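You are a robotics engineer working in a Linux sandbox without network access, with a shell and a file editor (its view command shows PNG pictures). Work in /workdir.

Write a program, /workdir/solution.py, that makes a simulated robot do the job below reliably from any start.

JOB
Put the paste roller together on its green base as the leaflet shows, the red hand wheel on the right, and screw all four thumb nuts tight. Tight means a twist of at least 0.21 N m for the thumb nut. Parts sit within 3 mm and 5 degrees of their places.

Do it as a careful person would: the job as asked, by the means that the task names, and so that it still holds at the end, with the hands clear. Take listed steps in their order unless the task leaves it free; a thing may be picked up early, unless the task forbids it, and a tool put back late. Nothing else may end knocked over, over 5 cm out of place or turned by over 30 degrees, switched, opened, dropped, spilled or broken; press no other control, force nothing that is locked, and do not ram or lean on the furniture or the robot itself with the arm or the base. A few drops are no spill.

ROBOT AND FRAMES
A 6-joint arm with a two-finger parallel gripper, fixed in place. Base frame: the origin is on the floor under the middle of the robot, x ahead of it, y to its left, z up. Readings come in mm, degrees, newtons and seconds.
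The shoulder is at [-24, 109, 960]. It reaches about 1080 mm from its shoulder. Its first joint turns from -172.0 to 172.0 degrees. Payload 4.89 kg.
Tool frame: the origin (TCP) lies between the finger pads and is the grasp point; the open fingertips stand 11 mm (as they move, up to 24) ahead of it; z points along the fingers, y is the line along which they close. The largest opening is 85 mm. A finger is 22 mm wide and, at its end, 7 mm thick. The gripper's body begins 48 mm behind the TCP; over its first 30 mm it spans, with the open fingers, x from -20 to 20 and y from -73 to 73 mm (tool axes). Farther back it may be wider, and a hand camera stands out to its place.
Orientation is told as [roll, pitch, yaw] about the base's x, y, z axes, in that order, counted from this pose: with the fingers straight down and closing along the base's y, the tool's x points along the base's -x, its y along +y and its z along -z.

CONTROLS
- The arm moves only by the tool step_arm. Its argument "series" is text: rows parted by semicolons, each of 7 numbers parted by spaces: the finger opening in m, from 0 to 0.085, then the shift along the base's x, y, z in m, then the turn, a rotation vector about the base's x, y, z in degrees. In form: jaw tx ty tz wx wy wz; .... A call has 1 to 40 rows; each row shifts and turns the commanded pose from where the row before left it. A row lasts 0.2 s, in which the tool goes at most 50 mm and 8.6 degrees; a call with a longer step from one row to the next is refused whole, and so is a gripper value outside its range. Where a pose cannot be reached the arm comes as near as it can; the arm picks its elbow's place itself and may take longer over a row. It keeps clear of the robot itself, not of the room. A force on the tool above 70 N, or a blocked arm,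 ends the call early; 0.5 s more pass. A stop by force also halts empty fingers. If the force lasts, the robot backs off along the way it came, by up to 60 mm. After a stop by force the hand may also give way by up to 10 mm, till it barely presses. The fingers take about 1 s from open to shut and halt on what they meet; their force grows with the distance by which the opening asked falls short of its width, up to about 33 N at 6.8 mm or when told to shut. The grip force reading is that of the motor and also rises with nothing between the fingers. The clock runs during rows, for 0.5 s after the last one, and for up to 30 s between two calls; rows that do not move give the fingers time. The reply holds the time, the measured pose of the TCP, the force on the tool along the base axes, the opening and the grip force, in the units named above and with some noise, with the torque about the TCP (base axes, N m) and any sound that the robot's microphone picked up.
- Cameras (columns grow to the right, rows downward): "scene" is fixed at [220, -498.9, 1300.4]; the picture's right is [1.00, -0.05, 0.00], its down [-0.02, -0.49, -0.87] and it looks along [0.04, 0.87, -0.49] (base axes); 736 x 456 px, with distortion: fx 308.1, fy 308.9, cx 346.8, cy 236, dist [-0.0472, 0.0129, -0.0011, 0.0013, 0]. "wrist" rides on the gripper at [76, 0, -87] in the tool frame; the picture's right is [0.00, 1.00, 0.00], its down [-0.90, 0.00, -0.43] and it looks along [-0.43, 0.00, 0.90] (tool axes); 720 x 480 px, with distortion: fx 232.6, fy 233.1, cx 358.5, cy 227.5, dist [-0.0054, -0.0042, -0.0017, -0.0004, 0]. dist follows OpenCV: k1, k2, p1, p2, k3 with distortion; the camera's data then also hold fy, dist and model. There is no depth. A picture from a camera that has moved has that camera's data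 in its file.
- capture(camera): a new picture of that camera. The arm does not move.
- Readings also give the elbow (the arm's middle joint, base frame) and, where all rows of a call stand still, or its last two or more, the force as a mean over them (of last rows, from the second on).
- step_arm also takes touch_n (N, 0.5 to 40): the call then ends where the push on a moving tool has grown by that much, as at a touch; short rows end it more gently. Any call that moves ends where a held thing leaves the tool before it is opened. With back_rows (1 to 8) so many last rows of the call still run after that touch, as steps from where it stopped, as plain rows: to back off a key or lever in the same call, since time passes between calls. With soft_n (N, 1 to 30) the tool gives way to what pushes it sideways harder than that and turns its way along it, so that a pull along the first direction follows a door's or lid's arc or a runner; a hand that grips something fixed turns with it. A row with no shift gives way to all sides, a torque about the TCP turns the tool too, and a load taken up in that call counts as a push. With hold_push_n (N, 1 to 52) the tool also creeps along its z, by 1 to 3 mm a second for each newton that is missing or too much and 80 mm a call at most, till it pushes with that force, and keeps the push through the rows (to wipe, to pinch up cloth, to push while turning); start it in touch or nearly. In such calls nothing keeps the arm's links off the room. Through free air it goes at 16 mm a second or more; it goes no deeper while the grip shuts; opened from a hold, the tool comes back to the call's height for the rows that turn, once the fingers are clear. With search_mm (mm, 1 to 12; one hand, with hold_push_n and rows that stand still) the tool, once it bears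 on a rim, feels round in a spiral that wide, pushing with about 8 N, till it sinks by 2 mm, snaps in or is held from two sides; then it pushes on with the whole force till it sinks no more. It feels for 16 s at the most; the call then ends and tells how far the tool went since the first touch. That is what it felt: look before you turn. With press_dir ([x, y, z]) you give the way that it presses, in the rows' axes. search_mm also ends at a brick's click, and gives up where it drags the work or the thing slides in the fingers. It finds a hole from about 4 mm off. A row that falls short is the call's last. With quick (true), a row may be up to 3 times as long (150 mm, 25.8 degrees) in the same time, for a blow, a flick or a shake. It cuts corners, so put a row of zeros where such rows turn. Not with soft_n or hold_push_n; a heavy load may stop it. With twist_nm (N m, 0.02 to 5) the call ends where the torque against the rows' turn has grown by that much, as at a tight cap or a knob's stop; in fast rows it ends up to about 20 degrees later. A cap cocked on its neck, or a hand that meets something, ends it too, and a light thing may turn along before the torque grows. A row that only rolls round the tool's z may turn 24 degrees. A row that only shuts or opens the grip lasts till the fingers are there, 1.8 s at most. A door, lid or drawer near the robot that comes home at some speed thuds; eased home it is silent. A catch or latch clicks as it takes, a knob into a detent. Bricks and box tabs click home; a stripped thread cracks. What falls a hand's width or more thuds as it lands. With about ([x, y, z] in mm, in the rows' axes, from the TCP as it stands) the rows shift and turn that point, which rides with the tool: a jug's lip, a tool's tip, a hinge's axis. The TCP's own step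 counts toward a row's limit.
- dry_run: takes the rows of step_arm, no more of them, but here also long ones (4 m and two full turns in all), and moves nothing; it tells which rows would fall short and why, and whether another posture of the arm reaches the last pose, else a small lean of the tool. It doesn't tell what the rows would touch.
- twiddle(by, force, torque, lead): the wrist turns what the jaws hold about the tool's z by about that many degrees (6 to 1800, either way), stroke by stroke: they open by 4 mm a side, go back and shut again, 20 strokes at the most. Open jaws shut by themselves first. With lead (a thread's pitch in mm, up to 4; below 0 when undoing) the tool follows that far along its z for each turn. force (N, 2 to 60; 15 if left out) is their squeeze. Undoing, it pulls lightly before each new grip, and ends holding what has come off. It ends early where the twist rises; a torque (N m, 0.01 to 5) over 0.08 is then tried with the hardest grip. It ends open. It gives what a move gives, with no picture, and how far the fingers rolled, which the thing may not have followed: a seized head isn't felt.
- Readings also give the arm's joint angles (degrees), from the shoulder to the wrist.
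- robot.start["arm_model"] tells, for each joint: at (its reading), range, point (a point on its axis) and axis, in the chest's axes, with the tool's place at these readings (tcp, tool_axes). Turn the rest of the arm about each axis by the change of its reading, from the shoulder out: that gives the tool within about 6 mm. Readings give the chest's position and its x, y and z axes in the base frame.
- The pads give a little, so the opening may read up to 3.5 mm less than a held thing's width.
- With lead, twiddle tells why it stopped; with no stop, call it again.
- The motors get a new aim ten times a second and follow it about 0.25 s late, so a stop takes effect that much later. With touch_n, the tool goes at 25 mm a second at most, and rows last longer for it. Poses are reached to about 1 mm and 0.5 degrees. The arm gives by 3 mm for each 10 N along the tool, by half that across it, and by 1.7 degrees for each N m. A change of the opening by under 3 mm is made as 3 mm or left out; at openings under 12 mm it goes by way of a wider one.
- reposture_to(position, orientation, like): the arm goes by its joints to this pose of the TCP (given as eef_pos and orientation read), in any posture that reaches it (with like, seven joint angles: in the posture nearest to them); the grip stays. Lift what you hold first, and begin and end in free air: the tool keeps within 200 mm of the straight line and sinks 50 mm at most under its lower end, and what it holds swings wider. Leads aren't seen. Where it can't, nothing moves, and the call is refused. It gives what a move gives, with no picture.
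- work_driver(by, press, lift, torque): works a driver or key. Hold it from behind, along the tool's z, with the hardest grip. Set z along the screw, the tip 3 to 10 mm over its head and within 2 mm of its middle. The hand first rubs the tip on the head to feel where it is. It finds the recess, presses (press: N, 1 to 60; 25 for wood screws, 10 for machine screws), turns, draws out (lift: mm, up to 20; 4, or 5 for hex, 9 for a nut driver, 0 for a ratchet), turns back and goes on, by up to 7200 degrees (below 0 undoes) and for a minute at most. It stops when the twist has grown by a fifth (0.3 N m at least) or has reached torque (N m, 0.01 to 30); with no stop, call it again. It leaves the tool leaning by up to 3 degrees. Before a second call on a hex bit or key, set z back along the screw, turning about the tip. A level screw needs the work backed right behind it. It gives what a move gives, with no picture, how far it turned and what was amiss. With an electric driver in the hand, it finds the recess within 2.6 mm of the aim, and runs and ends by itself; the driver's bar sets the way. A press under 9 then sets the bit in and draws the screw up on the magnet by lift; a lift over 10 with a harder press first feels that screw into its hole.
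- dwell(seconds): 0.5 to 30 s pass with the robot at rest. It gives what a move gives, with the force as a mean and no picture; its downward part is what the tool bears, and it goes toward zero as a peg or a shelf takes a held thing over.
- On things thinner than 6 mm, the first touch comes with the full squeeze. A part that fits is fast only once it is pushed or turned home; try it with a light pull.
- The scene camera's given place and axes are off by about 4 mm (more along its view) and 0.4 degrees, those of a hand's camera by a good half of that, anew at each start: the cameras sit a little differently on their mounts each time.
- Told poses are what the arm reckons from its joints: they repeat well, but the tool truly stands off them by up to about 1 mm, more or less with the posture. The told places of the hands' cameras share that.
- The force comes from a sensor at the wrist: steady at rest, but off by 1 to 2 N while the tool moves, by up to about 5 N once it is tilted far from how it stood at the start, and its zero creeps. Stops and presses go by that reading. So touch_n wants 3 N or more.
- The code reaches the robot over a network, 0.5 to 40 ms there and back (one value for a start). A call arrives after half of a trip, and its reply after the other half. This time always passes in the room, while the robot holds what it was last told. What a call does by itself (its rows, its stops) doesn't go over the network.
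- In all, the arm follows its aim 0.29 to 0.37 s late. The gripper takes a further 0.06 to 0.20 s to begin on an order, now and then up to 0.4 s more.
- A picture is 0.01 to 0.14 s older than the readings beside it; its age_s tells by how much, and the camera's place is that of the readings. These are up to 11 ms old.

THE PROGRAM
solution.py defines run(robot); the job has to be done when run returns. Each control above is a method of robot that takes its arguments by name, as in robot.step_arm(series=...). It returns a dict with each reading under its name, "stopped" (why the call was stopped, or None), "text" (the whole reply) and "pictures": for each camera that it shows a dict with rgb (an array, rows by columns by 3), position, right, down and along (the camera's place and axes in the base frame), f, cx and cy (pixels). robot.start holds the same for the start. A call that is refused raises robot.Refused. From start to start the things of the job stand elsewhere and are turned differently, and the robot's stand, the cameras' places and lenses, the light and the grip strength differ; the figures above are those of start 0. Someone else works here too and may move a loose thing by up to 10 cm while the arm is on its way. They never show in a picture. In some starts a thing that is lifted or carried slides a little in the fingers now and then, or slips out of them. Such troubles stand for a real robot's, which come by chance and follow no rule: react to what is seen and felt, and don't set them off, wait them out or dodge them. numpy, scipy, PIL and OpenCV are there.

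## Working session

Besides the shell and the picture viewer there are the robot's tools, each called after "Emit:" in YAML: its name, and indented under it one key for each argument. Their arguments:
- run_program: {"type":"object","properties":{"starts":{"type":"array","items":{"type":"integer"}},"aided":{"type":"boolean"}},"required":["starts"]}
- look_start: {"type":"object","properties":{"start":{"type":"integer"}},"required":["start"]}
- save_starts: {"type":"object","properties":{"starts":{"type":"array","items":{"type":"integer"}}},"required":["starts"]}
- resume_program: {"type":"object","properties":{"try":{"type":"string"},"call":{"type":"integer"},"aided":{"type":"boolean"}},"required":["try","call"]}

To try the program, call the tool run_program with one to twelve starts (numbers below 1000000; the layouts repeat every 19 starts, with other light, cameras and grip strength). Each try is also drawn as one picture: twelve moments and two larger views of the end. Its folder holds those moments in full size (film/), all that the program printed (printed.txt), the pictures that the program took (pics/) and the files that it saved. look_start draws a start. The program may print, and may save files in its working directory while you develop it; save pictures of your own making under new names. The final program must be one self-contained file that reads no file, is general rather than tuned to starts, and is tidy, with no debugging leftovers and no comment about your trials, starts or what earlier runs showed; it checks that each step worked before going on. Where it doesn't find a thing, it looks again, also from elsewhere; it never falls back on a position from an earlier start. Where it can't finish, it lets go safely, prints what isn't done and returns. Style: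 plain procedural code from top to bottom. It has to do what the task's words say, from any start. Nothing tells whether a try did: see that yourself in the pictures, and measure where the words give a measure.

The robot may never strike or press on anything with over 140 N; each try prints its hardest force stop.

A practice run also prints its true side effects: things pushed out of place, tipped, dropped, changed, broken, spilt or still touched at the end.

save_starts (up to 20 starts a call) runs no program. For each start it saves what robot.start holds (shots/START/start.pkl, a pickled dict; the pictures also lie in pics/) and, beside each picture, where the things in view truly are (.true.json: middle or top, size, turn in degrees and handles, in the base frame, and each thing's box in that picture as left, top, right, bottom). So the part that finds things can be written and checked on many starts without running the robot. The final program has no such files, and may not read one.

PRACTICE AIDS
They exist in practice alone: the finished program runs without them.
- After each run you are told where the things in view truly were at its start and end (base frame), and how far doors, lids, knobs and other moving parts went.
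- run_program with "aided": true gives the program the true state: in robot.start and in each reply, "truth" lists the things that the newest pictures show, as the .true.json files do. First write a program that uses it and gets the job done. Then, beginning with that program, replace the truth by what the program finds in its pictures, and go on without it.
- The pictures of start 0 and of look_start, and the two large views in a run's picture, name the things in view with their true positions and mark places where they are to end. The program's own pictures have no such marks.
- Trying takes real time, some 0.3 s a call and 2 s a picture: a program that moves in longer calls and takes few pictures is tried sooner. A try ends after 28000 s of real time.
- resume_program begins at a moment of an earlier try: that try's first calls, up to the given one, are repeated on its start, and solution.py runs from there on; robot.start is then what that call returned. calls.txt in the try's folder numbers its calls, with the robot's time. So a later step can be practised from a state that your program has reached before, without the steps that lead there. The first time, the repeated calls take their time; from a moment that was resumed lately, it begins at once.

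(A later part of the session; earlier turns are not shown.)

```bash
cd /workdir && ls -la . src dev && wc -l src/*.py
```

```text
.:
total 84
drwxr-xr-x 10 agent agent  4096 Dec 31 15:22 .
drwxr-xr-x 22 root  root   4096 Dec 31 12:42 ..
drwxr-xr-x  2 agent agent  4096 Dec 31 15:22 __pycache__
drwxr-xr-x  2 agent agent  4096 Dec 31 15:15 dev
drwxr-xr-x  2 agent agent  4096 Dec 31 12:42 pics
drwxr-xr-x 25 agent agent  4096 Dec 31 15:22 runs
drwxr-xr-x 21 agent agent  4096 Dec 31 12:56 shots
-rw-r--r--  1 agent agent 37813 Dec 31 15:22 solution.py
drwxr-xr-x  2 agent agent  4096 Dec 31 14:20 src
drwxr-xr-x  3 agent agent  4096 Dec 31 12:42 start0
drwxr-xr-x  2 agent agent  4096 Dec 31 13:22 v

dev:
total 1132
drwxr-xr-x  2 agent agent   4096 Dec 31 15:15 .
drwxr-xr-x 10 agent agent   4096 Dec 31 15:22 ..
-rw-r--r--  1 agent agent  48379 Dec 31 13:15 all_truth.pkl
-rw-r--r--  1 agent agent   2379 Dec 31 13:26 ba0.py
-rwxr-xr-x  1 agent agent    122 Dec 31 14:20 build.sh
-rw-r--r--  1 agent agent    334 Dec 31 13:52 cal_0_cam.pkl
-rw-r--r--  1 agent agent    334 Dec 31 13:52 cal_0_eef.pkl
-rw-r--r--  1 agent agent    334 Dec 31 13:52 cal_0_mix.pkl
-rw-r--r--  1 agent agent    334 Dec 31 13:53 cal_10_cam.pkl
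-rw-r--r--  1 agent agent    334 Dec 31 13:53 cal_10_eef.pkl
-rw-r--r--  1 agent agent    334 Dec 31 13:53 cal_10_mix.pkl
-rw-r--r--  1 agent agent    334 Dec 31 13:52 cal_11_cam.pkl
-rw-r--r--  1 agent agent    334 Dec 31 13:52 cal_11_eef.pkl
-rw-r--r--  1 agent agent    334 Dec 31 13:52 cal_11_mix.pkl
-rw-r--r--  1 agent agent    334 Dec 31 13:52 cal_12_cam.pkl
-rw-r--r--  1 agent agent    334 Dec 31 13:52 cal_12_eef.pkl
-rw-r--r--  1 agent agent    334 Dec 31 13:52 cal_12_mix.pkl
-rw-r--r--  1 agent agent    334 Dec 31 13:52 cal_14_cam.pkl
-rw-r--r--  1 agent agent    334 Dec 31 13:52 cal_14_eef.pkl
-rw-r--r--  1 agent agent    334 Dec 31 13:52 cal_14_mix.pkl
-rw-r--r--  1 agent agent    334 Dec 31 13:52 cal_15_cam.pkl
-rw-r--r--  1 agent agent    334 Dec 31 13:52 cal_15_eef.pkl
-rw-r--r--  1 agent agent    334 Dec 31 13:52 cal_15_mix.pkl
-rw-r--r--  1 agent agent    334 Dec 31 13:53 cal_17_cam.pkl
-rw-r--r--  1 agent agent    334 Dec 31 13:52 cal_17_eef.pkl
-rw-r--r--  1 agent agent    334 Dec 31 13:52 cal_17_mix.pkl
-rw-r--r--  1 agent agent    334 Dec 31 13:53 cal_18_cam.pkl
-rw-r--r--  1 agent agent    334 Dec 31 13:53 cal_18_eef.pkl
-rw-r--r--  1 agent agent    334 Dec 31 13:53 cal_18_mix.pkl
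-rw-r--r--  1 agent agent    334 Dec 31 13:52 cal_2_cam.pkl
-rw-r--r--  1 agent agent    334 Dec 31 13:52 cal_2_eef.pkl
-rw-r--r--  1 agent agent    334 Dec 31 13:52 cal_2_mix.pkl
-rw-r--r--  1 agent agent    334 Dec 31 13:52 cal_5_cam.pkl
-rw-r--r--  1 agent agent    334 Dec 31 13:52 cal_5_eef.pkl
-rw-r--r--  1 agent agent    334 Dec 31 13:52 cal_5_mix.pkl
-rw-r--r--  1 agent agent    334 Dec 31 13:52 cal_6_cam.pkl
-rw-r--r--  1 agent agent    334 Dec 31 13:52 cal_6_eef.pkl
-rw-r--r--  1 agent agent    334 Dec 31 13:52 cal_6_mix.pkl
-rw-r--r--  1 agent agent    334 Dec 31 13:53 cal_9_cam.pkl
-rw-r--r--  1 agent agent    334 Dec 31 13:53 cal_9_eef.pkl
-rw-r--r--  1 agent agent    334 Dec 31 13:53 cal_9_mix.pkl
-rw-r--r--  1 agent agent 841530 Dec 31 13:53 colours.pkl
-rw-r--r--  1 agent agent   1562 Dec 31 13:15 layouts.py
-rw-r--r--  1 agent agent   1818 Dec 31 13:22 lib0.py
-rw-r--r--  1 agent agent   1897 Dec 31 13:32 meas.py
-rw-r--r--  1 agent agent    613 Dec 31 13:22 mont.py
-rw-r--r--  1 agent agent    907 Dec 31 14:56 o1.txt
-rw-r--r--  1 agent agent    597 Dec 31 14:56 o2.txt
-rw-r--r--  1 agent agent   3957 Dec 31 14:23 off.py
-rwxr-xr-x  1 agent agent    166 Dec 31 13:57 par.sh
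-rw-r--r--  1 agent agent    745 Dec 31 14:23 show.py
-rw-r--r--  1 agent agent    755 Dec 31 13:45 t1.py
-rw-r--r--  1 agent agent    980 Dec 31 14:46 t10.py
-rw-r--r--  1 agent agent   2751 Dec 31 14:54 t11.py
-rw-r--r--  1 agent agent   1035 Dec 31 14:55 t12.py
-rw-r--r--  1 agent agent   1512 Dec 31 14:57 t13.py
-rw-r--r--  1 agent agent    328 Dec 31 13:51 t2.py
-rw-r--r--  1 agent agent   3894 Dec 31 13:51 t3.py
-rw-r--r--  1 agent agent   1688 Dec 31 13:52 t4.py
-rw-r--r--  1 agent agent   2047 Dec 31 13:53 t5.py
-rw-r--r--  1 agent agent   1334 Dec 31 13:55 t6.py
-rw-r--r--  1 agent agent    925 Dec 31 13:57 t7.py
-rw-r--r--  1 agent agent    834 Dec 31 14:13 t8.py
-rw-r--r--  1 agent agent   1578 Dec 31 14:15 t9.py
-rw-r--r--  1 agent agent   2925 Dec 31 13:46 tt7.pkl
-rw-r--r--  1 agent agent    975 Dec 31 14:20 wrap.py
-rw-r--r--  1 agent agent    961 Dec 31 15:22 x1.py

src:
total 52
drwxr-xr-x  2 agent agent 4096 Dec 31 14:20 .
drwxr-xr-x 10 agent agent 4096 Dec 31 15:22 ..
-rw-r--r--  1 agent agent 8718 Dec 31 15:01 a_geom.py
-rw-r--r--  1 agent agent 7647 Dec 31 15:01 b_see.py
-rw-r--r--  1 agent agent 6364 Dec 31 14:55 c_find.py
-rw-r--r--  1 agent agent 3413 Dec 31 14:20 d_move.py
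-rw-r--r--  1 agent agent 2636 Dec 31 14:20 e_survey.py
-rw-r--r--  1 agent agent 3406 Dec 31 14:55 f_pick.py
-rw-r--r--  1 agent agent 3682 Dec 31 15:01 g_work.py
  178 src/a_geom.py
  145 src/b_see.py
  123 src/c_find.py
   84 src/d_move.py
   54 src/e_survey.py
   69 src/f_pick.py
   95 src/g_work.py
  748 total
```

```bash
cd /workdir && cat src/a_geom.py src/b_see.py
```

```text
"""Assembles the paste roller. Lengths are in mm, angles in degrees, poses are 4 x 4 matrices.

The "hand" frame sits at the TCP: z points up the fingers, y is the closing line, the camera is at -x.
A "thing" is a dict with a kind (a key of SHAPES) and a pose.
"""
import itertools

import cv2
import numpy as np
from scipy.ndimage import binary_fill_holes
from scipy.optimize import least_squares
from scipy.spatial.transform import Rotation

S = {}  # the robot and all that is known about the bench


# ---------------------------------------------------------------- poses

def pose(x=0.0, y=0.0, z=0.0, yaw=0.0, pitch=0.0, roll=0.0):
    T = np.eye(4)
    T[:3, :3] = Rotation.from_euler('ZYX', [yaw, pitch, roll], degrees=True).as_matrix()
    T[:3, 3] = x, y, z
    return T


def nudge(q):
    """The pose for a shift q[:3] and a rotation vector q[3:6]."""
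    T = np.eye(4)
    T[:3, :3] = cv2.Rodrigues(np.radians(np.array(q[3:6], float)))[0]
    T[:3, 3] = q[:3]
    return T


def inv(T):
    return np.linalg.inv(T)


def apply(T, points):
    return np.asarray(points, float) @ T[:3, :3].T + T[:3, 3]


def angles(T):
    """Yaw, pitch and roll of a pose."""
    return np.degrees([np.arctan2(T[1, 0], T[0, 0]), np.arcsin(np.clip(-T[2, 0], -1, 1)),
                       np.arctan2(T[2, 1], T[2, 2])])


def rotvec(R):
    return Rotation.from_matrix(R[:3, :3]).as_rotvec(degrees=True)


def raised(T, dz):
    return nudge([0, 0, dz, 0, 0, 0]) @ T


def wrap(angle, period=360.0):
    return (angle + period / 2) % period - period / 2


def unit(v):
    return v / (np.linalg.norm(v, axis=-1, keepdims=True) + 1e-12)


def apart(A, B):
    return np.linalg.norm(A[:3, 3] - B[:3, 3])


# ---------------------------------------------------------------- shapes of the parts

def prism(outline, lo, hi, axis=2, smooth=False):
    """A convex solid: an anticlockwise outline drawn out along an axis, as face planes and edges."""
    order = [(k - axis + 2) % 3 for k in range(3)]
    a = np.array(outline, float)
    b = np.roll(a, -1, 0)
    side = np.c_[unit(np.c_[b[:, 1] - a[:, 1], a[:, 0] - b[:, 0]]), np.zeros(len(a))][:, order]
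    up = np.eye(3)[axis]
    low, high = (np.c_[a, np.full(len(a), h)][:, order] for h in (lo, hi))
    edges = []
    for k in range(len(a)):
        after = (k + 1) % len(a)
        edges += [(low[k], low[after], -up, side[k], False), (high[k], high[after], up, side[k], False),
                  (low[k], high[k], side[k - 1], side[k], smooth)]
    corners = np.vstack([low, high])
    middle = corners.mean(0)
    return {'normals': np.vstack([side, up, -up]), 'limits': np.r_[(side * low).sum(1), hi, -lo], 'edges': edges,
            'corners': corners, 'middle': middle, 'radius': np.linalg.norm(corners - middle, axis=1).max()}


def box(x0, x1, y0, y1, z0, z1):
    (x0, x1), (y0, y1) = sorted((x0, x1)), sorted((y0, y1))
    return prism([(x0, y0), (x1, y0), (x1, y1), (x0, y1)], z0, z1)


def ring(u, v, radius, sides):
    turn = np.arange(sides) * 2 * np.pi / sides
    return np.c_[u + radius * np.cos(turn), v + radius * np.sin(turn)]


def rod(u, v, radius, lo, hi, axis=2):
    return prism(ring(u, v, radius, 32 if radius > 10 else 16), min(lo, hi), max(lo, hi), axis, True)


def outside(solid, points):
    """About how far the points lie outside a solid; below zero inside it."""
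    return (points @ solid['normals'].T - solid['limits']).max(-1)


def shape(solids, bores=(), spacing=3.0, lowest=-99.0):
    """A part's solids, with sample points on its outer edges above the height `lowest` and on its bores' rims."""
    rows = []
    for solid in solids:
        for a, b, n1, n2, smooth in solid['edges']:
            length = np.linalg.norm(b - a)
            count = max(1, int(length / spacing))
            rows += [np.r_[a + (b - a) * (k + 0.5) / count, (b - a) / length, n1, n2, smooth] for k in range(count)]
    rows = np.array(rows)
    for solid, sign in itertools.product(solids, (0.1, -0.1)):
        rows = rows[outside(solid, rows[:, :3] + sign * (rows[:, 6:9] - rows[:, 9:12])) > -1e-6]
    rows = list(rows[rows[:, 2] > lowest])
    for x, y, z, radius, up in bores:
        rows += [np.r_[x + radius * c, y + radius * s, z, -s, c, 0, 0, 0, up, 0, 0, up, 0] for c, s in ring(0, 0, 1, 16)]
    rows = np.array(rows)
    return {'solids': solids, 'points': rows[:, :3], 'along': rows[:, 3:6], 'n1': rows[:, 6:9], 'n2': rows[:, 9:12],
            'smooth': rows[:, 12] > 0, 'corners': np.vstack([solid['corners'] for solid in solids])}


SIDES = (-1, 1)
CORNERS = list(itertools.product(SIDES, SIDES))
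AXLE = [rod(0, 0, 6, -107.6, 107.6, 0)] + [rod(0, 0, 8.5, 78 * s, 82.6 * s, 0) for s in SIDES]
SHAPES = {
    'base': shape([box(-124.8, 124.8, -89.4, 64.7, 0, 14.8)]
                  + [rod(95 * a, 38 * b, 3.9, 14.8, 128) for a, b in CORNERS]
                  + [rod(55 * s, -76.6, 5.8, 14.8, 45) for s in SIDES], spacing=4, lowest=13),
    'trough': shape([box(-65, 65, 26.3 * s, 29 * s, 0, 28) for s in SIDES]
                    + [box(62.3 * s, 65 * s, -29, 29, 0, 28) for s in SIDES] + [box(-65, 65, -29, 29, 0, 3)], lowest=27),
    'cheek': shape([box(-6.6, 6.6, -11, 11, 0, 30)] + [box(22.4 * s, 29.6 * s, -11, 11, 0, 37) for s in SIDES]
                   + [box(a * s, b * s, -11, 11, 0, 82) for s in SIDES for a, b in ((6.6, 22.4), (29.6, 52))],
                   [(38 * s, 0, 82, 4.8, 1) for s in SIDES], lowest=10),
    'feed plate': shape([box(-83, 83, 22, 28, 0, 6), box(-104, 104, 22, 28, 6, 24), box(-75, 75, -28, 28, 24, 27),
                         box(-75, 75, -28, -24, 0, 24)], lowest=23.5),
    'scraper': shape([box(-83, 83, -3, 3, 0, 6), box(-104, 104, -3, 3, 6, 24)]),
    'drum': shape([rod(0, 0, 22, -55, 55, 0), rod(0, 0, 27, 115, 125, 0), rod(0, 0, 6, 107.6, 115, 0)] + AXLE),
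    'block': shape([box(-11.7, 11.7, -6, 6, 0, 25)] + [box(11.7 * s, 15 * s, -12, 12, 4, 21) for s in SIDES],
                   spacing=1.5, lowest=6),
    'roller': shape([rod(0, 0, 15, -55, 55, 0)] + AXLE),
    'bridge': shape([box(-52, 52, -11, 11, 0, 12)], [(38 * s, 0, 12, 4.8, 1) for s in SIDES], lowest=11.5),
    'nut': shape([prism(ring(0, 0, 14.2, 10), 0, 15.3)], [(0, 0, 15.3, 4.2, 1)], spacing=2, lowest=14.5),
    'open pads': shape([box(-11, 10.8, 42.6 * s, 49.2 * s, -10.1, 27.4) for s in SIDES], spacing=1.5),
    'rack': shape([box(58 * s, 68 * s, -70, 100, -32, 2) for s in SIDES]),
    'carton': shape([box(-25, 25, -47, 47, 0, 131.5), box(-34, 34, -63, 63, 0, 27), box(-50, 50, -74, 74, 0, 14)],
                    lowest=130),
    'leaflet': shape([prism([(0, 0), (10, 0), (160, 260), (150, 260)], -210, 210, 0)], spacing=8),
}
COLOURS = {  # bounds of log(red / green), of log(blue / green) and of log(green / white)
    'green': (-0.8, -0.12, -0.4, 0.08, -9, 9), 'blue': (-0.8, -0.06, 0.22, 1.2, -9, 9),
    'brass': (-0.05, 0.36, -2.0, -0.42, -9, 9), 'orange': (0.56, 1.1, -0.8, -0.15, -9, 9),
    'red': (0.6, 2.0, -0.2, 0.3, -9, 9), 'grey': (-0.1, 0.13, -0.2, 0.12, -9, 9),
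    'black': (-0.1, 0.15, -0.2, 0.12, -9, -0.35), 'tan': (0.0, 0.22, -0.8, -0.3, -9, 9),
}
LOOKS = {  # a thing's colours, the height of its telling cross-section, and the turn that brings it onto itself
    'base': (['green'], 13, 360), 'trough': (['grey'], 27, 180), 'cheek': (['green'], 81, 180),
    'feed plate': (['grey'], 26, 360), 'scraper': (['blue'], 22, 180), 'drum': (['grey', 'red'], 0, 360),
    'block': (['brass'], 20, 180), 'roller': (['orange'], 10, 180), 'bridge': (['grey'], 11, 180),
    'nut': (['black'], 14, 36), 'carton': (['tan'], 129, 180), 'leaflet': (['grey'], 1, 360),
}
ON_TABLE = (9, 9, 0.6, 0.01, 0.01, 15)  # how far a guess at a resting thing's pose may be off
TRAVEL_HEIGHT = 150
STEPS = (  # the leaflet's order: the part, its seat on the base, and how far above the seat it begins to engage
    [('trough', pose(0, 0, 14), 6)] + [('cheek', pose(95 * s, 0, 14, 90), 115) for s in SIDES]
    + [('feed plate', pose(0, -51, 45), 51), ('scraper', pose(0, 26, 45), 51), ('drum', pose(0, 0, 50), 55)]
    + [('block', pose(95 * s, 0, 56), 40) for s in SIDES] + [('roller', pose(0, 0, 87), 18)]
    + [('bridge', pose(95 * s, 0, 96, 90), 33) for s in SIDES] + [('nut', pose(95 * a, 38 * b, 108), 21) for a, b in CORNERS])
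GRIPS = {  # a part's width, the heights on it for the fingertips, and how far off its middle it may be taken
    'trough': (58, (8, 17), 30), 'cheek': (22, (54, 64), 15), 'feed plate': (56, (9, 17), 50),
    'scraper': (6, (7,), 40), 'drum': (44, (-4,), 30), 'block': (30, (13,), 0), 'roller': (30, (-8,), 30),
    'bridge': (22, (2.5,), 12), 'nut': (27, (3,), 0),
}
LET_GO = {'drum': 30, 'block': 12}  # the fingers may find no room nearer than this to the seat


# ---------------------------------------------------------------- pictures and edge fitting

def hand_solids(jaw):
    """Solids round the body, the fingers, their linkage and, last, the camera at this opening, in the hand frame."""
    y, z = jaw / 2, -tip_depth(jaw)
    solids = [box(-13, 13, -23, 23, 50, 70), box(-30, 30, -36, 36, 62, 100), box(-38, 38, -38, 38, 100, 240),
              box(28, 53, -22, 22, 80, 118)]
    inner = [(y + 1, z + 39), (y + 14, z + 39), (y + 14, z + 49), (20, 81), (7, 73)]
    outer = [(y + 14, z + 41), (y + 29, z + 45), (y + 33, z + 51), (61 + y / 5, 72 + y / 2), (48, 72 + y / 2)]
    for s in SIDES:
        solids += [box(-11, 11, y * s, (y + 7) * s, z, z + 40), box(-8, 8, y * s, (y + 13) * s, z + 6, z + 40),
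                   prism(np.multiply(inner, [s, 1])[::s], -19.5, 19.5, 0), prism(np.multiply(outer, [s, 1])[::s], -14, 14, 0)]
    return solids + [box(-100, -64, -15, 15, 80, 113)]


def tip_depth(jaw):
    """How far the fingertips stand below the TCP at this opening."""
    return np.sqrt(57.15 ** 2 - (jaw / 2 - 5) ** 2) - 32.6


def make_view(picture, hand, jaw):
    K = np.array([[picture['f'], 0, picture['cx']], [0, picture.get('fy', picture['f']), picture['cy']], [0, 0, 1]])
    size = picture['rgb'].shape[1::-1]
    maps = cv2.initUndistortRectifyMap(K, np.array(picture.get('dist', [0] * 5), float), None, K, size, cv2.CV_32FC1)
    rgb = cv2.remap(np.asarray(picture['rgb'], np.float32), *maps, cv2.INTER_CUBIC, borderMode=cv2.BORDER_REPLICATE)
    return {'rgb': np.maximum(cv2.GaussianBlur(rgb, (0, 0), 0.6), 0), 'K': K, 'size': np.array(size), 'hand': hand,
            'fingers': hand_solids(jaw)[:-1]}


def camera(view):
    return view['hand'] @ S['mount']


def project(view, points):
    C = camera(view)
    local = (points - C[:3, 3]) @ C[:3, :3]
    return local[..., :2] / np.maximum(local[..., 2:], 1e-3) * np.diag(view['K'])[:2] + view['K'][:2, 2]


def sample(image, pixels):
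    flat = np.ascontiguousarray(pixels, np.float32).reshape(len(pixels), -1, 2)
    values = cv2.remap(image, flat, None, cv2.INTER_LINEAR, borderMode=cv2.BORDER_REPLICATE)
    return values.reshape(pixels.shape[:-1] + image.shape[2:])


def hidden(solids, T, eye, points, grow):
    """Which points have one of the solids, grown by a margin, between themselves and the eye."""
    eye, points = apply(inv(T), eye), apply(inv(T), points)
    rays, blocked = points - eye, np.zeros(len(points), bool)
    ways = unit(rays)
    for solid in solids:
        to_solid = solid['middle'] - eye
        near = np.flatnonzero(to_solid @ to_solid - (ways @ to_solid) ** 2 < (solid['radius'] + 2 * abs(grow)) ** 2)
        if len(near):
            slope = rays[near] @ solid['normals'].T + 1e-9
            t = (solid['limits'] + grow - solid['normals'] @ eye) / slope
            blocked[near] |= np.where(slope < 0, t, 0).max(1, initial=0) < np.where(slope > 0, t, 1).min(1, initial=1)
    return blocked


def in_sight(view, points, others):
    """Which points show in the view, past the gripper and the other things."""
    pixels, eye = project(view, points), camera(view)[:3, 3]
    seen = ((pixels > 6) & (pixels < view['size'] - 7)).all(1)
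    seen[seen] = ~hidden(view['fingers'], view['hand'], eye, points[seen], 1.0)
    for other in others:
        seen[seen] = ~hidden(SHAPES[other['kind']]['solids'], other['pose'], eye, points[seen], 0.8)
    return seen


def visible_edges(view, kind, T, others):
    """Indices of a part's edge points that the view shows."""
    part, eye = SHAPES[kind], camera(view)[:3, 3]
    to_eye = apply(inv(T), eye) - part['points']
    front1, front2 = (to_eye * part['n1']).sum(1) > 0, (to_eye * part['n2']).sum(1) > 0
    end_on = abs((unit(to_eye) * part['along']).sum(1)) > 0.97
    index = np.flatnonzero(np.where(part['smooth'], front1 != front2, front1 | front2) & ~end_on)
    points = apply(T, (part['points'] + 0.05 * (part['n1'] + part['n2']))[index])
    return index[in_sight(view, points, others) & ~hidden(part['solids'], T, eye, points, -0.01)]


def edge_pixels(view, kind, T, index):
    """Where edge points fall in the picture, with the directions along and across the edges."""
    part = SHAPES[kind]
    pixels = project(view, apply(T, part['points'][index]))
    along = unit(project(view, apply(T, part['points'][index] + 0.5 * part['along'][index])) - pixels)
    return pixels, along, along[:, ::-1] * [1, -1]


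def find_edges(view, kind, T, index, reach):
    """For each edge point the picture's edge within `reach` pixels: its plane through the camera and a weight."""
    pixels, along, across = edge_pixels(view, kind, T, index)
    steps = np.arange(-reach - 1, reach + 1.1, 0.5)
    grid = (pixels[:, None, None] + steps[None, :, None, None] * across[:, None, None]
            + np.arange(-1.5, 2)[None, None, :, None] * along[:, None, None])
    profile = sample(view['rgb'], grid).mean(2)
    slope = np.linalg.norm(profile[:, 2:] - profile[:, :-2], axis=2)
    before, middle, after = slope[:, :-2], slope[:, 1:-1], slope[:, 2:]
    merit = ((middle >= before) & (middle >= after)) * np.sqrt(middle) * np.exp(-(steps[2:-2] / reach) ** 2)
    rows, best = np.arange(len(index)), merit.argmax(1)
    a, b, c = before[rows, best], middle[rows, best], after[rows, best]
    offset = steps[2:-2][best] + np.clip(0.25 * (a - c) / (a - 2 * b + c - 1e-6), -0.5, 0.5)
    weight = np.clip(b / (1.5 + 0.03 * profile.mean((1, 2))) - 0.6, 0, 1) * (merit[rows, best] > 0)
    line = np.c_[across, -(across * pixels).sum(1) - offset]
    return line @ view['K'], weight


def edge_errors(in_camera, points, planes):
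    """Distances in pixels of edge points from the edges found for them."""
    local = apply(in_camera, points)
    return (local * planes).sum(1) / local[:, 2]


def fit(group, views, slack, others=(), reaches=(4, 2.5, 1.5), frame=None):
    """Fits a rigid group of things to the edges in the views.

    `slack` tells how far it may be off along and about the axes of `frame` (level axes at the first thing if None).
    Returns the first thing's new pose, the share of the edges that agree with it, and their number.
    """
    frame = pose(*group[0]['pose'][:3, 3]) if frame is None else frame
    q, stiffness = np.zeros(6), 1 / np.array(slack, float) ** 2
    shown = [(view, thing['kind'], inv(frame) @ thing['pose'],
              visible_edges(view, thing['kind'], thing['pose'], [o for o in [*group, *others] if o is not thing]))
             for view in views for thing in group]
    shown = [entry for entry in shown if len(entry[3]) > 3]
    if not shown:
        return group[0]['pose'], 0.0, 0
    for reach in reaches:
        found = [(inv(camera(view)), apply(T, SHAPES[kind]['points'][index]),
                  *find_edges(view, kind, frame @ nudge(q) @ T, index, reach)) for view, kind, T, index in shown]
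        for _ in range(4):
            H, g, agree = np.diag(stiffness), stiffness * q, []
            for to_camera, points, planes, weight in found:
                A = to_camera @ frame @ nudge(q)
                error = edge_errors(A, points, planes)
                pull = planes @ A[:3, :3] / apply(A, points)[:, 2:]
                J = np.c_[pull, np.radians(np.cross(points, pull))]
                w = 10 / np.sqrt(len(error)) * weight / (1 + (3 * error / reach) ** 2)
                H, g = H + J.T @ (J * w[:, None]), g + J.T @ (w * error)
                agree.append(weight * (abs(error) < 0.8))
            q = q - np.linalg.solve(H, g)
    agree = np.concatenate(agree)
    return frame @ nudge(q) @ inv(frame) @ group[0]['pose'], float(agree.mean()), len(agree)
```

```bash
cd /workdir && cat src/c_find.py src/d_move.py src/e_survey.py
```

```text
# ---------------------------------------------------------------- finding things

def tint(rgb):
    """Colours in the terms of COLOURS."""
    return np.log((rgb + 4) / S['white']) @ np.array([[1, 0, 0], [-1, -1, 1], [0, 1, 0]], np.float32)


def balance_white(view):
    """Takes the camera's white from the bright, nearly grey pixels of a view."""
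    S['white'] = 1
    pixels = view['rgb'].reshape(-1, 3)
    pixels = pixels[(pixels[:, 1] > np.median(pixels[:, 1])) & (pixels.max(1) < 245)]
    for width in (0.3, 0.15, 0.08):
        S['white'] = np.median(pixels[abs(tint(pixels)[:, :2]).max(1) < width], 0) + 4


def likeness(rgb, kind):
    """From 0 to 1: how well colours suit a kind of thing."""
    tints = tint(rgb)
    inside = [np.minimum(tints - COLOURS[name][::2], COLOURS[name][1::2] - tints).min(-1) for name in LOOKS[kind][0]]
    return np.clip(0.5 + np.max(inside, 0) / 0.08, 0, 1)


def colour_map(views, kind, grid):
    """The likeness at a grid of places, as a mean over the views that show them."""
    points = grid.reshape(-1, 3)
    total, weights = np.zeros(len(points)), np.full(len(points), 1e-7)
    for view in views:
        weight = in_sight(view, points, ()) / ((points - camera(view)[:3, 3]) ** 2).sum(1)
        total += weight * likeness(sample(view['rgb'], project(view, grid)), kind).ravel()
        weights += weight
    return (total / weights).reshape(grid.shape[:2]).astype(np.float32)


def level_grid(x, y, z, half, cell):
    steps = np.arange(-int(half / cell), int(half / cell) + 1) * cell
    return np.stack(np.broadcast_arrays(x + steps[:, None], y + steps[None, :], z), -1)


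def guesses(views, kind, rest, around, half, count):
    """Poses, as (contrast, pose), at which a thing's cross-section stands out by its colour.

    `rest` is the thing's pose when it rests unturned at the origin of the table top.
    """
    corners = apply(rest, SHAPES[kind]['corners'])
    radius = np.hypot(corners[:, 0], corners[:, 1]).max()
    level = min(rest[2, 3] + LOOKS[kind][1], corners[:, 2].max() - 1) if rest[2, 2] > 0.9 else corners[:, 2].max() - 4
    cell, step = (2.0 if radius < 130 else 4.0), np.clip(300 / radius, 3, 12)
    period = LOOKS[kind][2] if abs(rest[2, 2]) > 0.9 else 360
    grid = level_grid(*around[:2], S['table'] + level, half + radius + 12, cell)
    within = abs(grid[..., :2] - around[:2]).max(-1) < half
    colours, patch, peaks = colour_map(views, kind, grid), level_grid(0, 0, level, radius + 12, cell), []
    for yaw in np.arange(0, period - 1, step):
        local = apply(inv(pose(yaw=yaw) @ rest), patch)
        gap = np.min([outside(solid, local) for solid in SHAPES[kind]['solids']
                      if apply(rest, solid['corners'])[:, 2].max() > level], 0)
        body = binary_fill_holes(gap < 0)
        rim = (gap > 2) & (gap < 9) & ~body
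        contrast = cv2.filter2D(colours, -1, body / body.sum() - rim / rim.sum(), borderType=cv2.BORDER_CONSTANT)
        tops = (contrast >= cv2.dilate(contrast, np.ones((9, 9)))) & (contrast > 0.15) & within
        peaks += [(contrast[i, j], *grid[i, j, :2], yaw) for i, j in np.argwhere(tops)]
    kept = []
    for peak in sorted(peaks, reverse=True):
        if len(kept) < count and all(np.hypot(peak[1] - x, peak[2] - y) > radius / 2
                                     or abs(wrap(peak[3] - yaw, period)) > period / 5 for _, x, y, yaw in kept):
            kept.append(peak)
    return [(contrast, pose(x, y, S['table'], yaw) @ rest) for contrast, x, y, yaw in kept]


def overlap(a, b):
    """Whether two things would take up the same room."""
    middles = [apply(inv(two['pose']) @ one['pose'], [solid['middle'] for solid in SHAPES[one['kind']]['solids']])
               for one, two in ((a, b), (b, a))]
    return any(outside(solid, points).min() < 3 for points, thing in zip(middles, (b, a))
               for solid in SHAPES[thing['kind']]['solids'])


def detect(views, kind, rests, around, half, others, count=1):
    """Up to `count` things of a kind within `half` mm of a place, found by colour and confirmed by their edges."""
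    fits = []
    for rest in rests:
        for contrast, T in guesses(views, kind, rest, around, half, 3 + 5 * count):
            nearest = sorted(views, key=lambda view: apart(camera(view), T))[:6]
            T, share, edges = fit([{'kind': kind, 'pose': T}], nearest, ON_TABLE, others, (6, 4, 2.5, 1.5))
            if share > 0.4 and edges > 30:
                fits.append({'kind': kind, 'pose': T, 'score': share * np.sqrt(contrast)})
    found = []
    for thing in sorted(fits, key=lambda thing: -thing['score']):
        if len(found) < count and thing['score'] > 0.2 and not any(overlap(thing, other) for other in found + others):
            found.append(thing)
    return found


def calibrate(views, things):
    """Refines the camera's mount, the table's height and the things' poses till views with open fingers all agree."""
    def state(q):
        moves = [nudge([x, y, q[6], 0, 0, turn]) for x, y, turn in q[7:].reshape(-1, 3)]
        return S['mount'] @ nudge(q[:6]), [thing['pose'] @ move for thing, move in zip(things, moves)]

    def errors(q):
        mount, poses = state(q)
        return np.concatenate([weight * edge_errors(inv(hand @ mount) @ (poses + [hand])[k], points, planes)
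                               for k, hand, points, planes, weight in found] + [0.05 * q])

    for reach in (9, 5, 3, 2, 1.5):
        found = []
        for view in views:
            shown = [(view, thing['kind'], thing['pose'], besides(thing)) for thing in things]
            for k, (seen, kind, T, others) in enumerate(shown + [({**view, 'fingers': []}, 'open pads', view['hand'], [])]):
                index = visible_edges(seen, kind, T, others)[::2]
                if len(index) > 3 and apart(camera(view), T) < 380 and (reach < 5 or k < len(things)):
                    found.append((k, view['hand'], SHAPES[kind]['points'][index], *find_edges(view, kind, T, index, reach)))
        q = least_squares(errors, np.zeros(7 + 3 * len(things)), loss='cauchy', f_scale=reach / 4, max_nfev=12).x
        S['mount'], poses = state(q)
        S['table'] += q[6]
        for thing, T in zip(things, poses):
            thing['pose'] = T


def besides(*things):
    return [other for other in S['things'] if not any(other is thing for thing in things)]


# ---------------------------------------------------------------- moving the arm

def spare_reach(H):
    """How much the arm could still stretch with the hand at H."""
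    wrist = H[:3, 3] + 242 * H[:3, 2] - S['shoulder']
    turn = np.arctan2(wrist[1], wrist[0]) - np.arcsin(134 / np.hypot(*wrist[:2]))
    sideways = np.array([-np.sin(turn), np.cos(turn), 0])
    return 809 - np.linalg.norm(wrist - 134 * sideways - 100 * unit(np.cross(sideways, H[:3, 2])))


def turned(T, vector, about=None):
    """The pose turned by a rotation vector in the base's axes, about a point or its own origin."""
    centre = pose(*(T[:3, 3] if about is None else about))
    return centre @ nudge([0, 0, 0, *vector]) @ inv(centre) @ T


def leaned(H):
    """The hand pose with the fingers pointing outward just so far that the arm reaches it."""
    axis = unit(np.cross(H[:3, 3] - S['shoulder'], [0, 0, 1]))
    for _ in range(50):
        if spare_reach(H) >= 0:
            break
        H = turned(H, axis)
    return H


def unfold(H):
    """A hand pose as position, lean vector and turn about the fingers, in which moves are straight lines."""
    axis = np.cross([0, 0, 1], H[:3, 2])
    lean = unit(axis) * np.degrees(np.arctan2(np.linalg.norm(axis), H[2, 2]))
    return np.r_[H[:3, 3], lean, angles(turned(H, -lean))[0]]


def note(reply):
    S['reply'], S['width'] = reply, reply['grip_width']
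    S['hand'] = pose(*reply['eef_pos'], *reply['orientation'][::-1])


def move(*path, jaw=None, pace=40.0, still=0, **guard):
    """Takes the hand through poses, `pace` mm a row, then rests `still` rows. False if it was stopped on the way."""
    S['jaw'] = S['jaw'] if jaw is None else float(np.clip(jaw, 0, 85))
    aims = [S['aim']]
    for goal in path:
        a, b = unfold(aims[-1]), unfold(goal)
        turn = np.linalg.norm(b[3:6] - a[3:6]) + abs(b[6] - a[6])
        count = int(np.ceil(max(np.linalg.norm(b[:3] - a[:3]) / pace, turn / min(8, pace / 2)) - 1e-3))
        aims += [nudge(q) @ pose(yaw=q[6]) for q in np.linspace(a, b, count + 1)[1:]]
    aims += aims[-1:] * still
    rows = [' '.join('%.6f' % value for value in (S['jaw'] / 1000, *(b[:3, 3] - a[:3, 3]) / 1000, *rotvec(b @ inv(a))))
            for a, b in zip(aims, aims[1:])]
    for first in range(0, len(rows), 40):
        note(S['robot'].step_arm(series='; '.join(rows[first:first + 40]), **guard))
        if S['reply']['stopped']:
            S['aim'] = S['hand']
            return False
    S['aim'] = aims[-1]
    return True


def look():
    """A view through the wrist camera; the arm has to be at rest."""
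    return make_view(S['robot'].capture(camera='wrist')['pictures']['wrist'], S['hand'], S['width'])


def overhead(H):
    """Poses from H straight up to where the fingers and what they hold pass over everything on the bench."""
    lowest = H[2, 3] - 30
    if S['held']:
        lowest = min(lowest, apply(H @ S['in hand'], SHAPES[S['held']['kind']]['corners'])[:, 2].min())
    rise = max(0, S['table'] + TRAVEL_HEIGHT - lowest)
    return [leaned(raised(H, dz)) for dz in np.linspace(0, rise, int(rise / 40) + 2)[1:]]


def travel(H, jaw=None):
    """Up, across and down to H, ending at rest; the opening changes on the way across."""
    down = overhead(H)[::-1] + [leaned(H)]
    return move(*overhead(S['aim'])) and move(*down, jaw=jaw, still=3)


def look_from(H):
    travel(H, jaw=85)
    return look()


# ---------------------------------------------------------------- surveying the bench

def find_base():
    """Finds the green base from high above, then calibrates the camera on it. Returns the views, or None."""
    for y in (100, -150, 350):
        view = look_from(pose(700, y, 1150))
        balance_white(view)
        tries = []
        for S['table'] in range(680, 820, 20):
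            for contrast, T in guesses([view], 'base', pose(), np.array([800, y]), 350, 2):
                T, share, _ = fit([{'kind': 'base', 'pose': T}], [view], (20, 20, 20, 0.01, 0.01, 9), (), (6, 4, 2.5, 1.5))
                tries.append((contrast * share, T))
        score, T = max(tries, key=lambda entry: entry[0], default=(0, None))
        if score > 0.25:
            S['base'] = {'kind': 'base', 'pose': T, 'placed': True}
            S['things'], S['table'] = [S['base']], T[2, 3]
            front = T @ pose(yaw=90)
            views = [view] + [look_from(front @ pose(*place)) for place in (
                (-15, 30, 190, 90), (20, 0, 200, 0, 15), (-15, 0, 190, 0, -20), (-15, -30, 190, -90))]
            calibrate(views, S['things'])
            return views
    return None


def survey():
    """Finds the base, the parts and what stands near them. False if there is no base."""
    views = find_base()
    if not views:
        return False
    middle = S['base']['pose'][:3, 3]
    views += [look_from(pose(*middle) @ pose(x, y, 240))
              for x, y in ((10, -200), (0, -380), (-170, -300), (-190, 0), (-170, 260), (0, 260))]
    for kind in ('cheek', 'roller', 'drum', 'scraper', 'feed plate', 'trough', 'bridge', 'block', 'nut'):
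        count = sum(step[0] == kind for step in STEPS)
        S['things'] += detect(views, kind, upright(kind), middle, 450, S['things'], count)
        if kind == 'bridge':
            calibrate(views, of_kind('base', 'cheek', 'feed plate', 'bridge'))
    S['things'] += detect(views, 'carton', [pose()], middle, 560, S['things'], 2)
    S['things'] += detect(views, 'leaflet', [pose()], middle + [100, 0, 0], 200, S['things'])
    for roller, drum in zip(of_kind('roller'), of_kind('drum')):
        side = np.sign(apply(inv(roller['pose']), drum['pose'][:3, 3])[1])
        S['things'].append({'kind': 'rack', 'pose': roller['pose'] @ pose(yaw=90 - 90 * side)})
    return True


def of_kind(*kinds):
    return [thing for thing in S['things'] if thing['kind'] in kinds]


def upright(kind):
    """The poses in which a part waits the right way up, on the table or on the rack."""
    return [pose(z=z) for z in {'roller': [32], 'drum': [32], 'scraper': [10, 0]}.get(kind, [0])]
```

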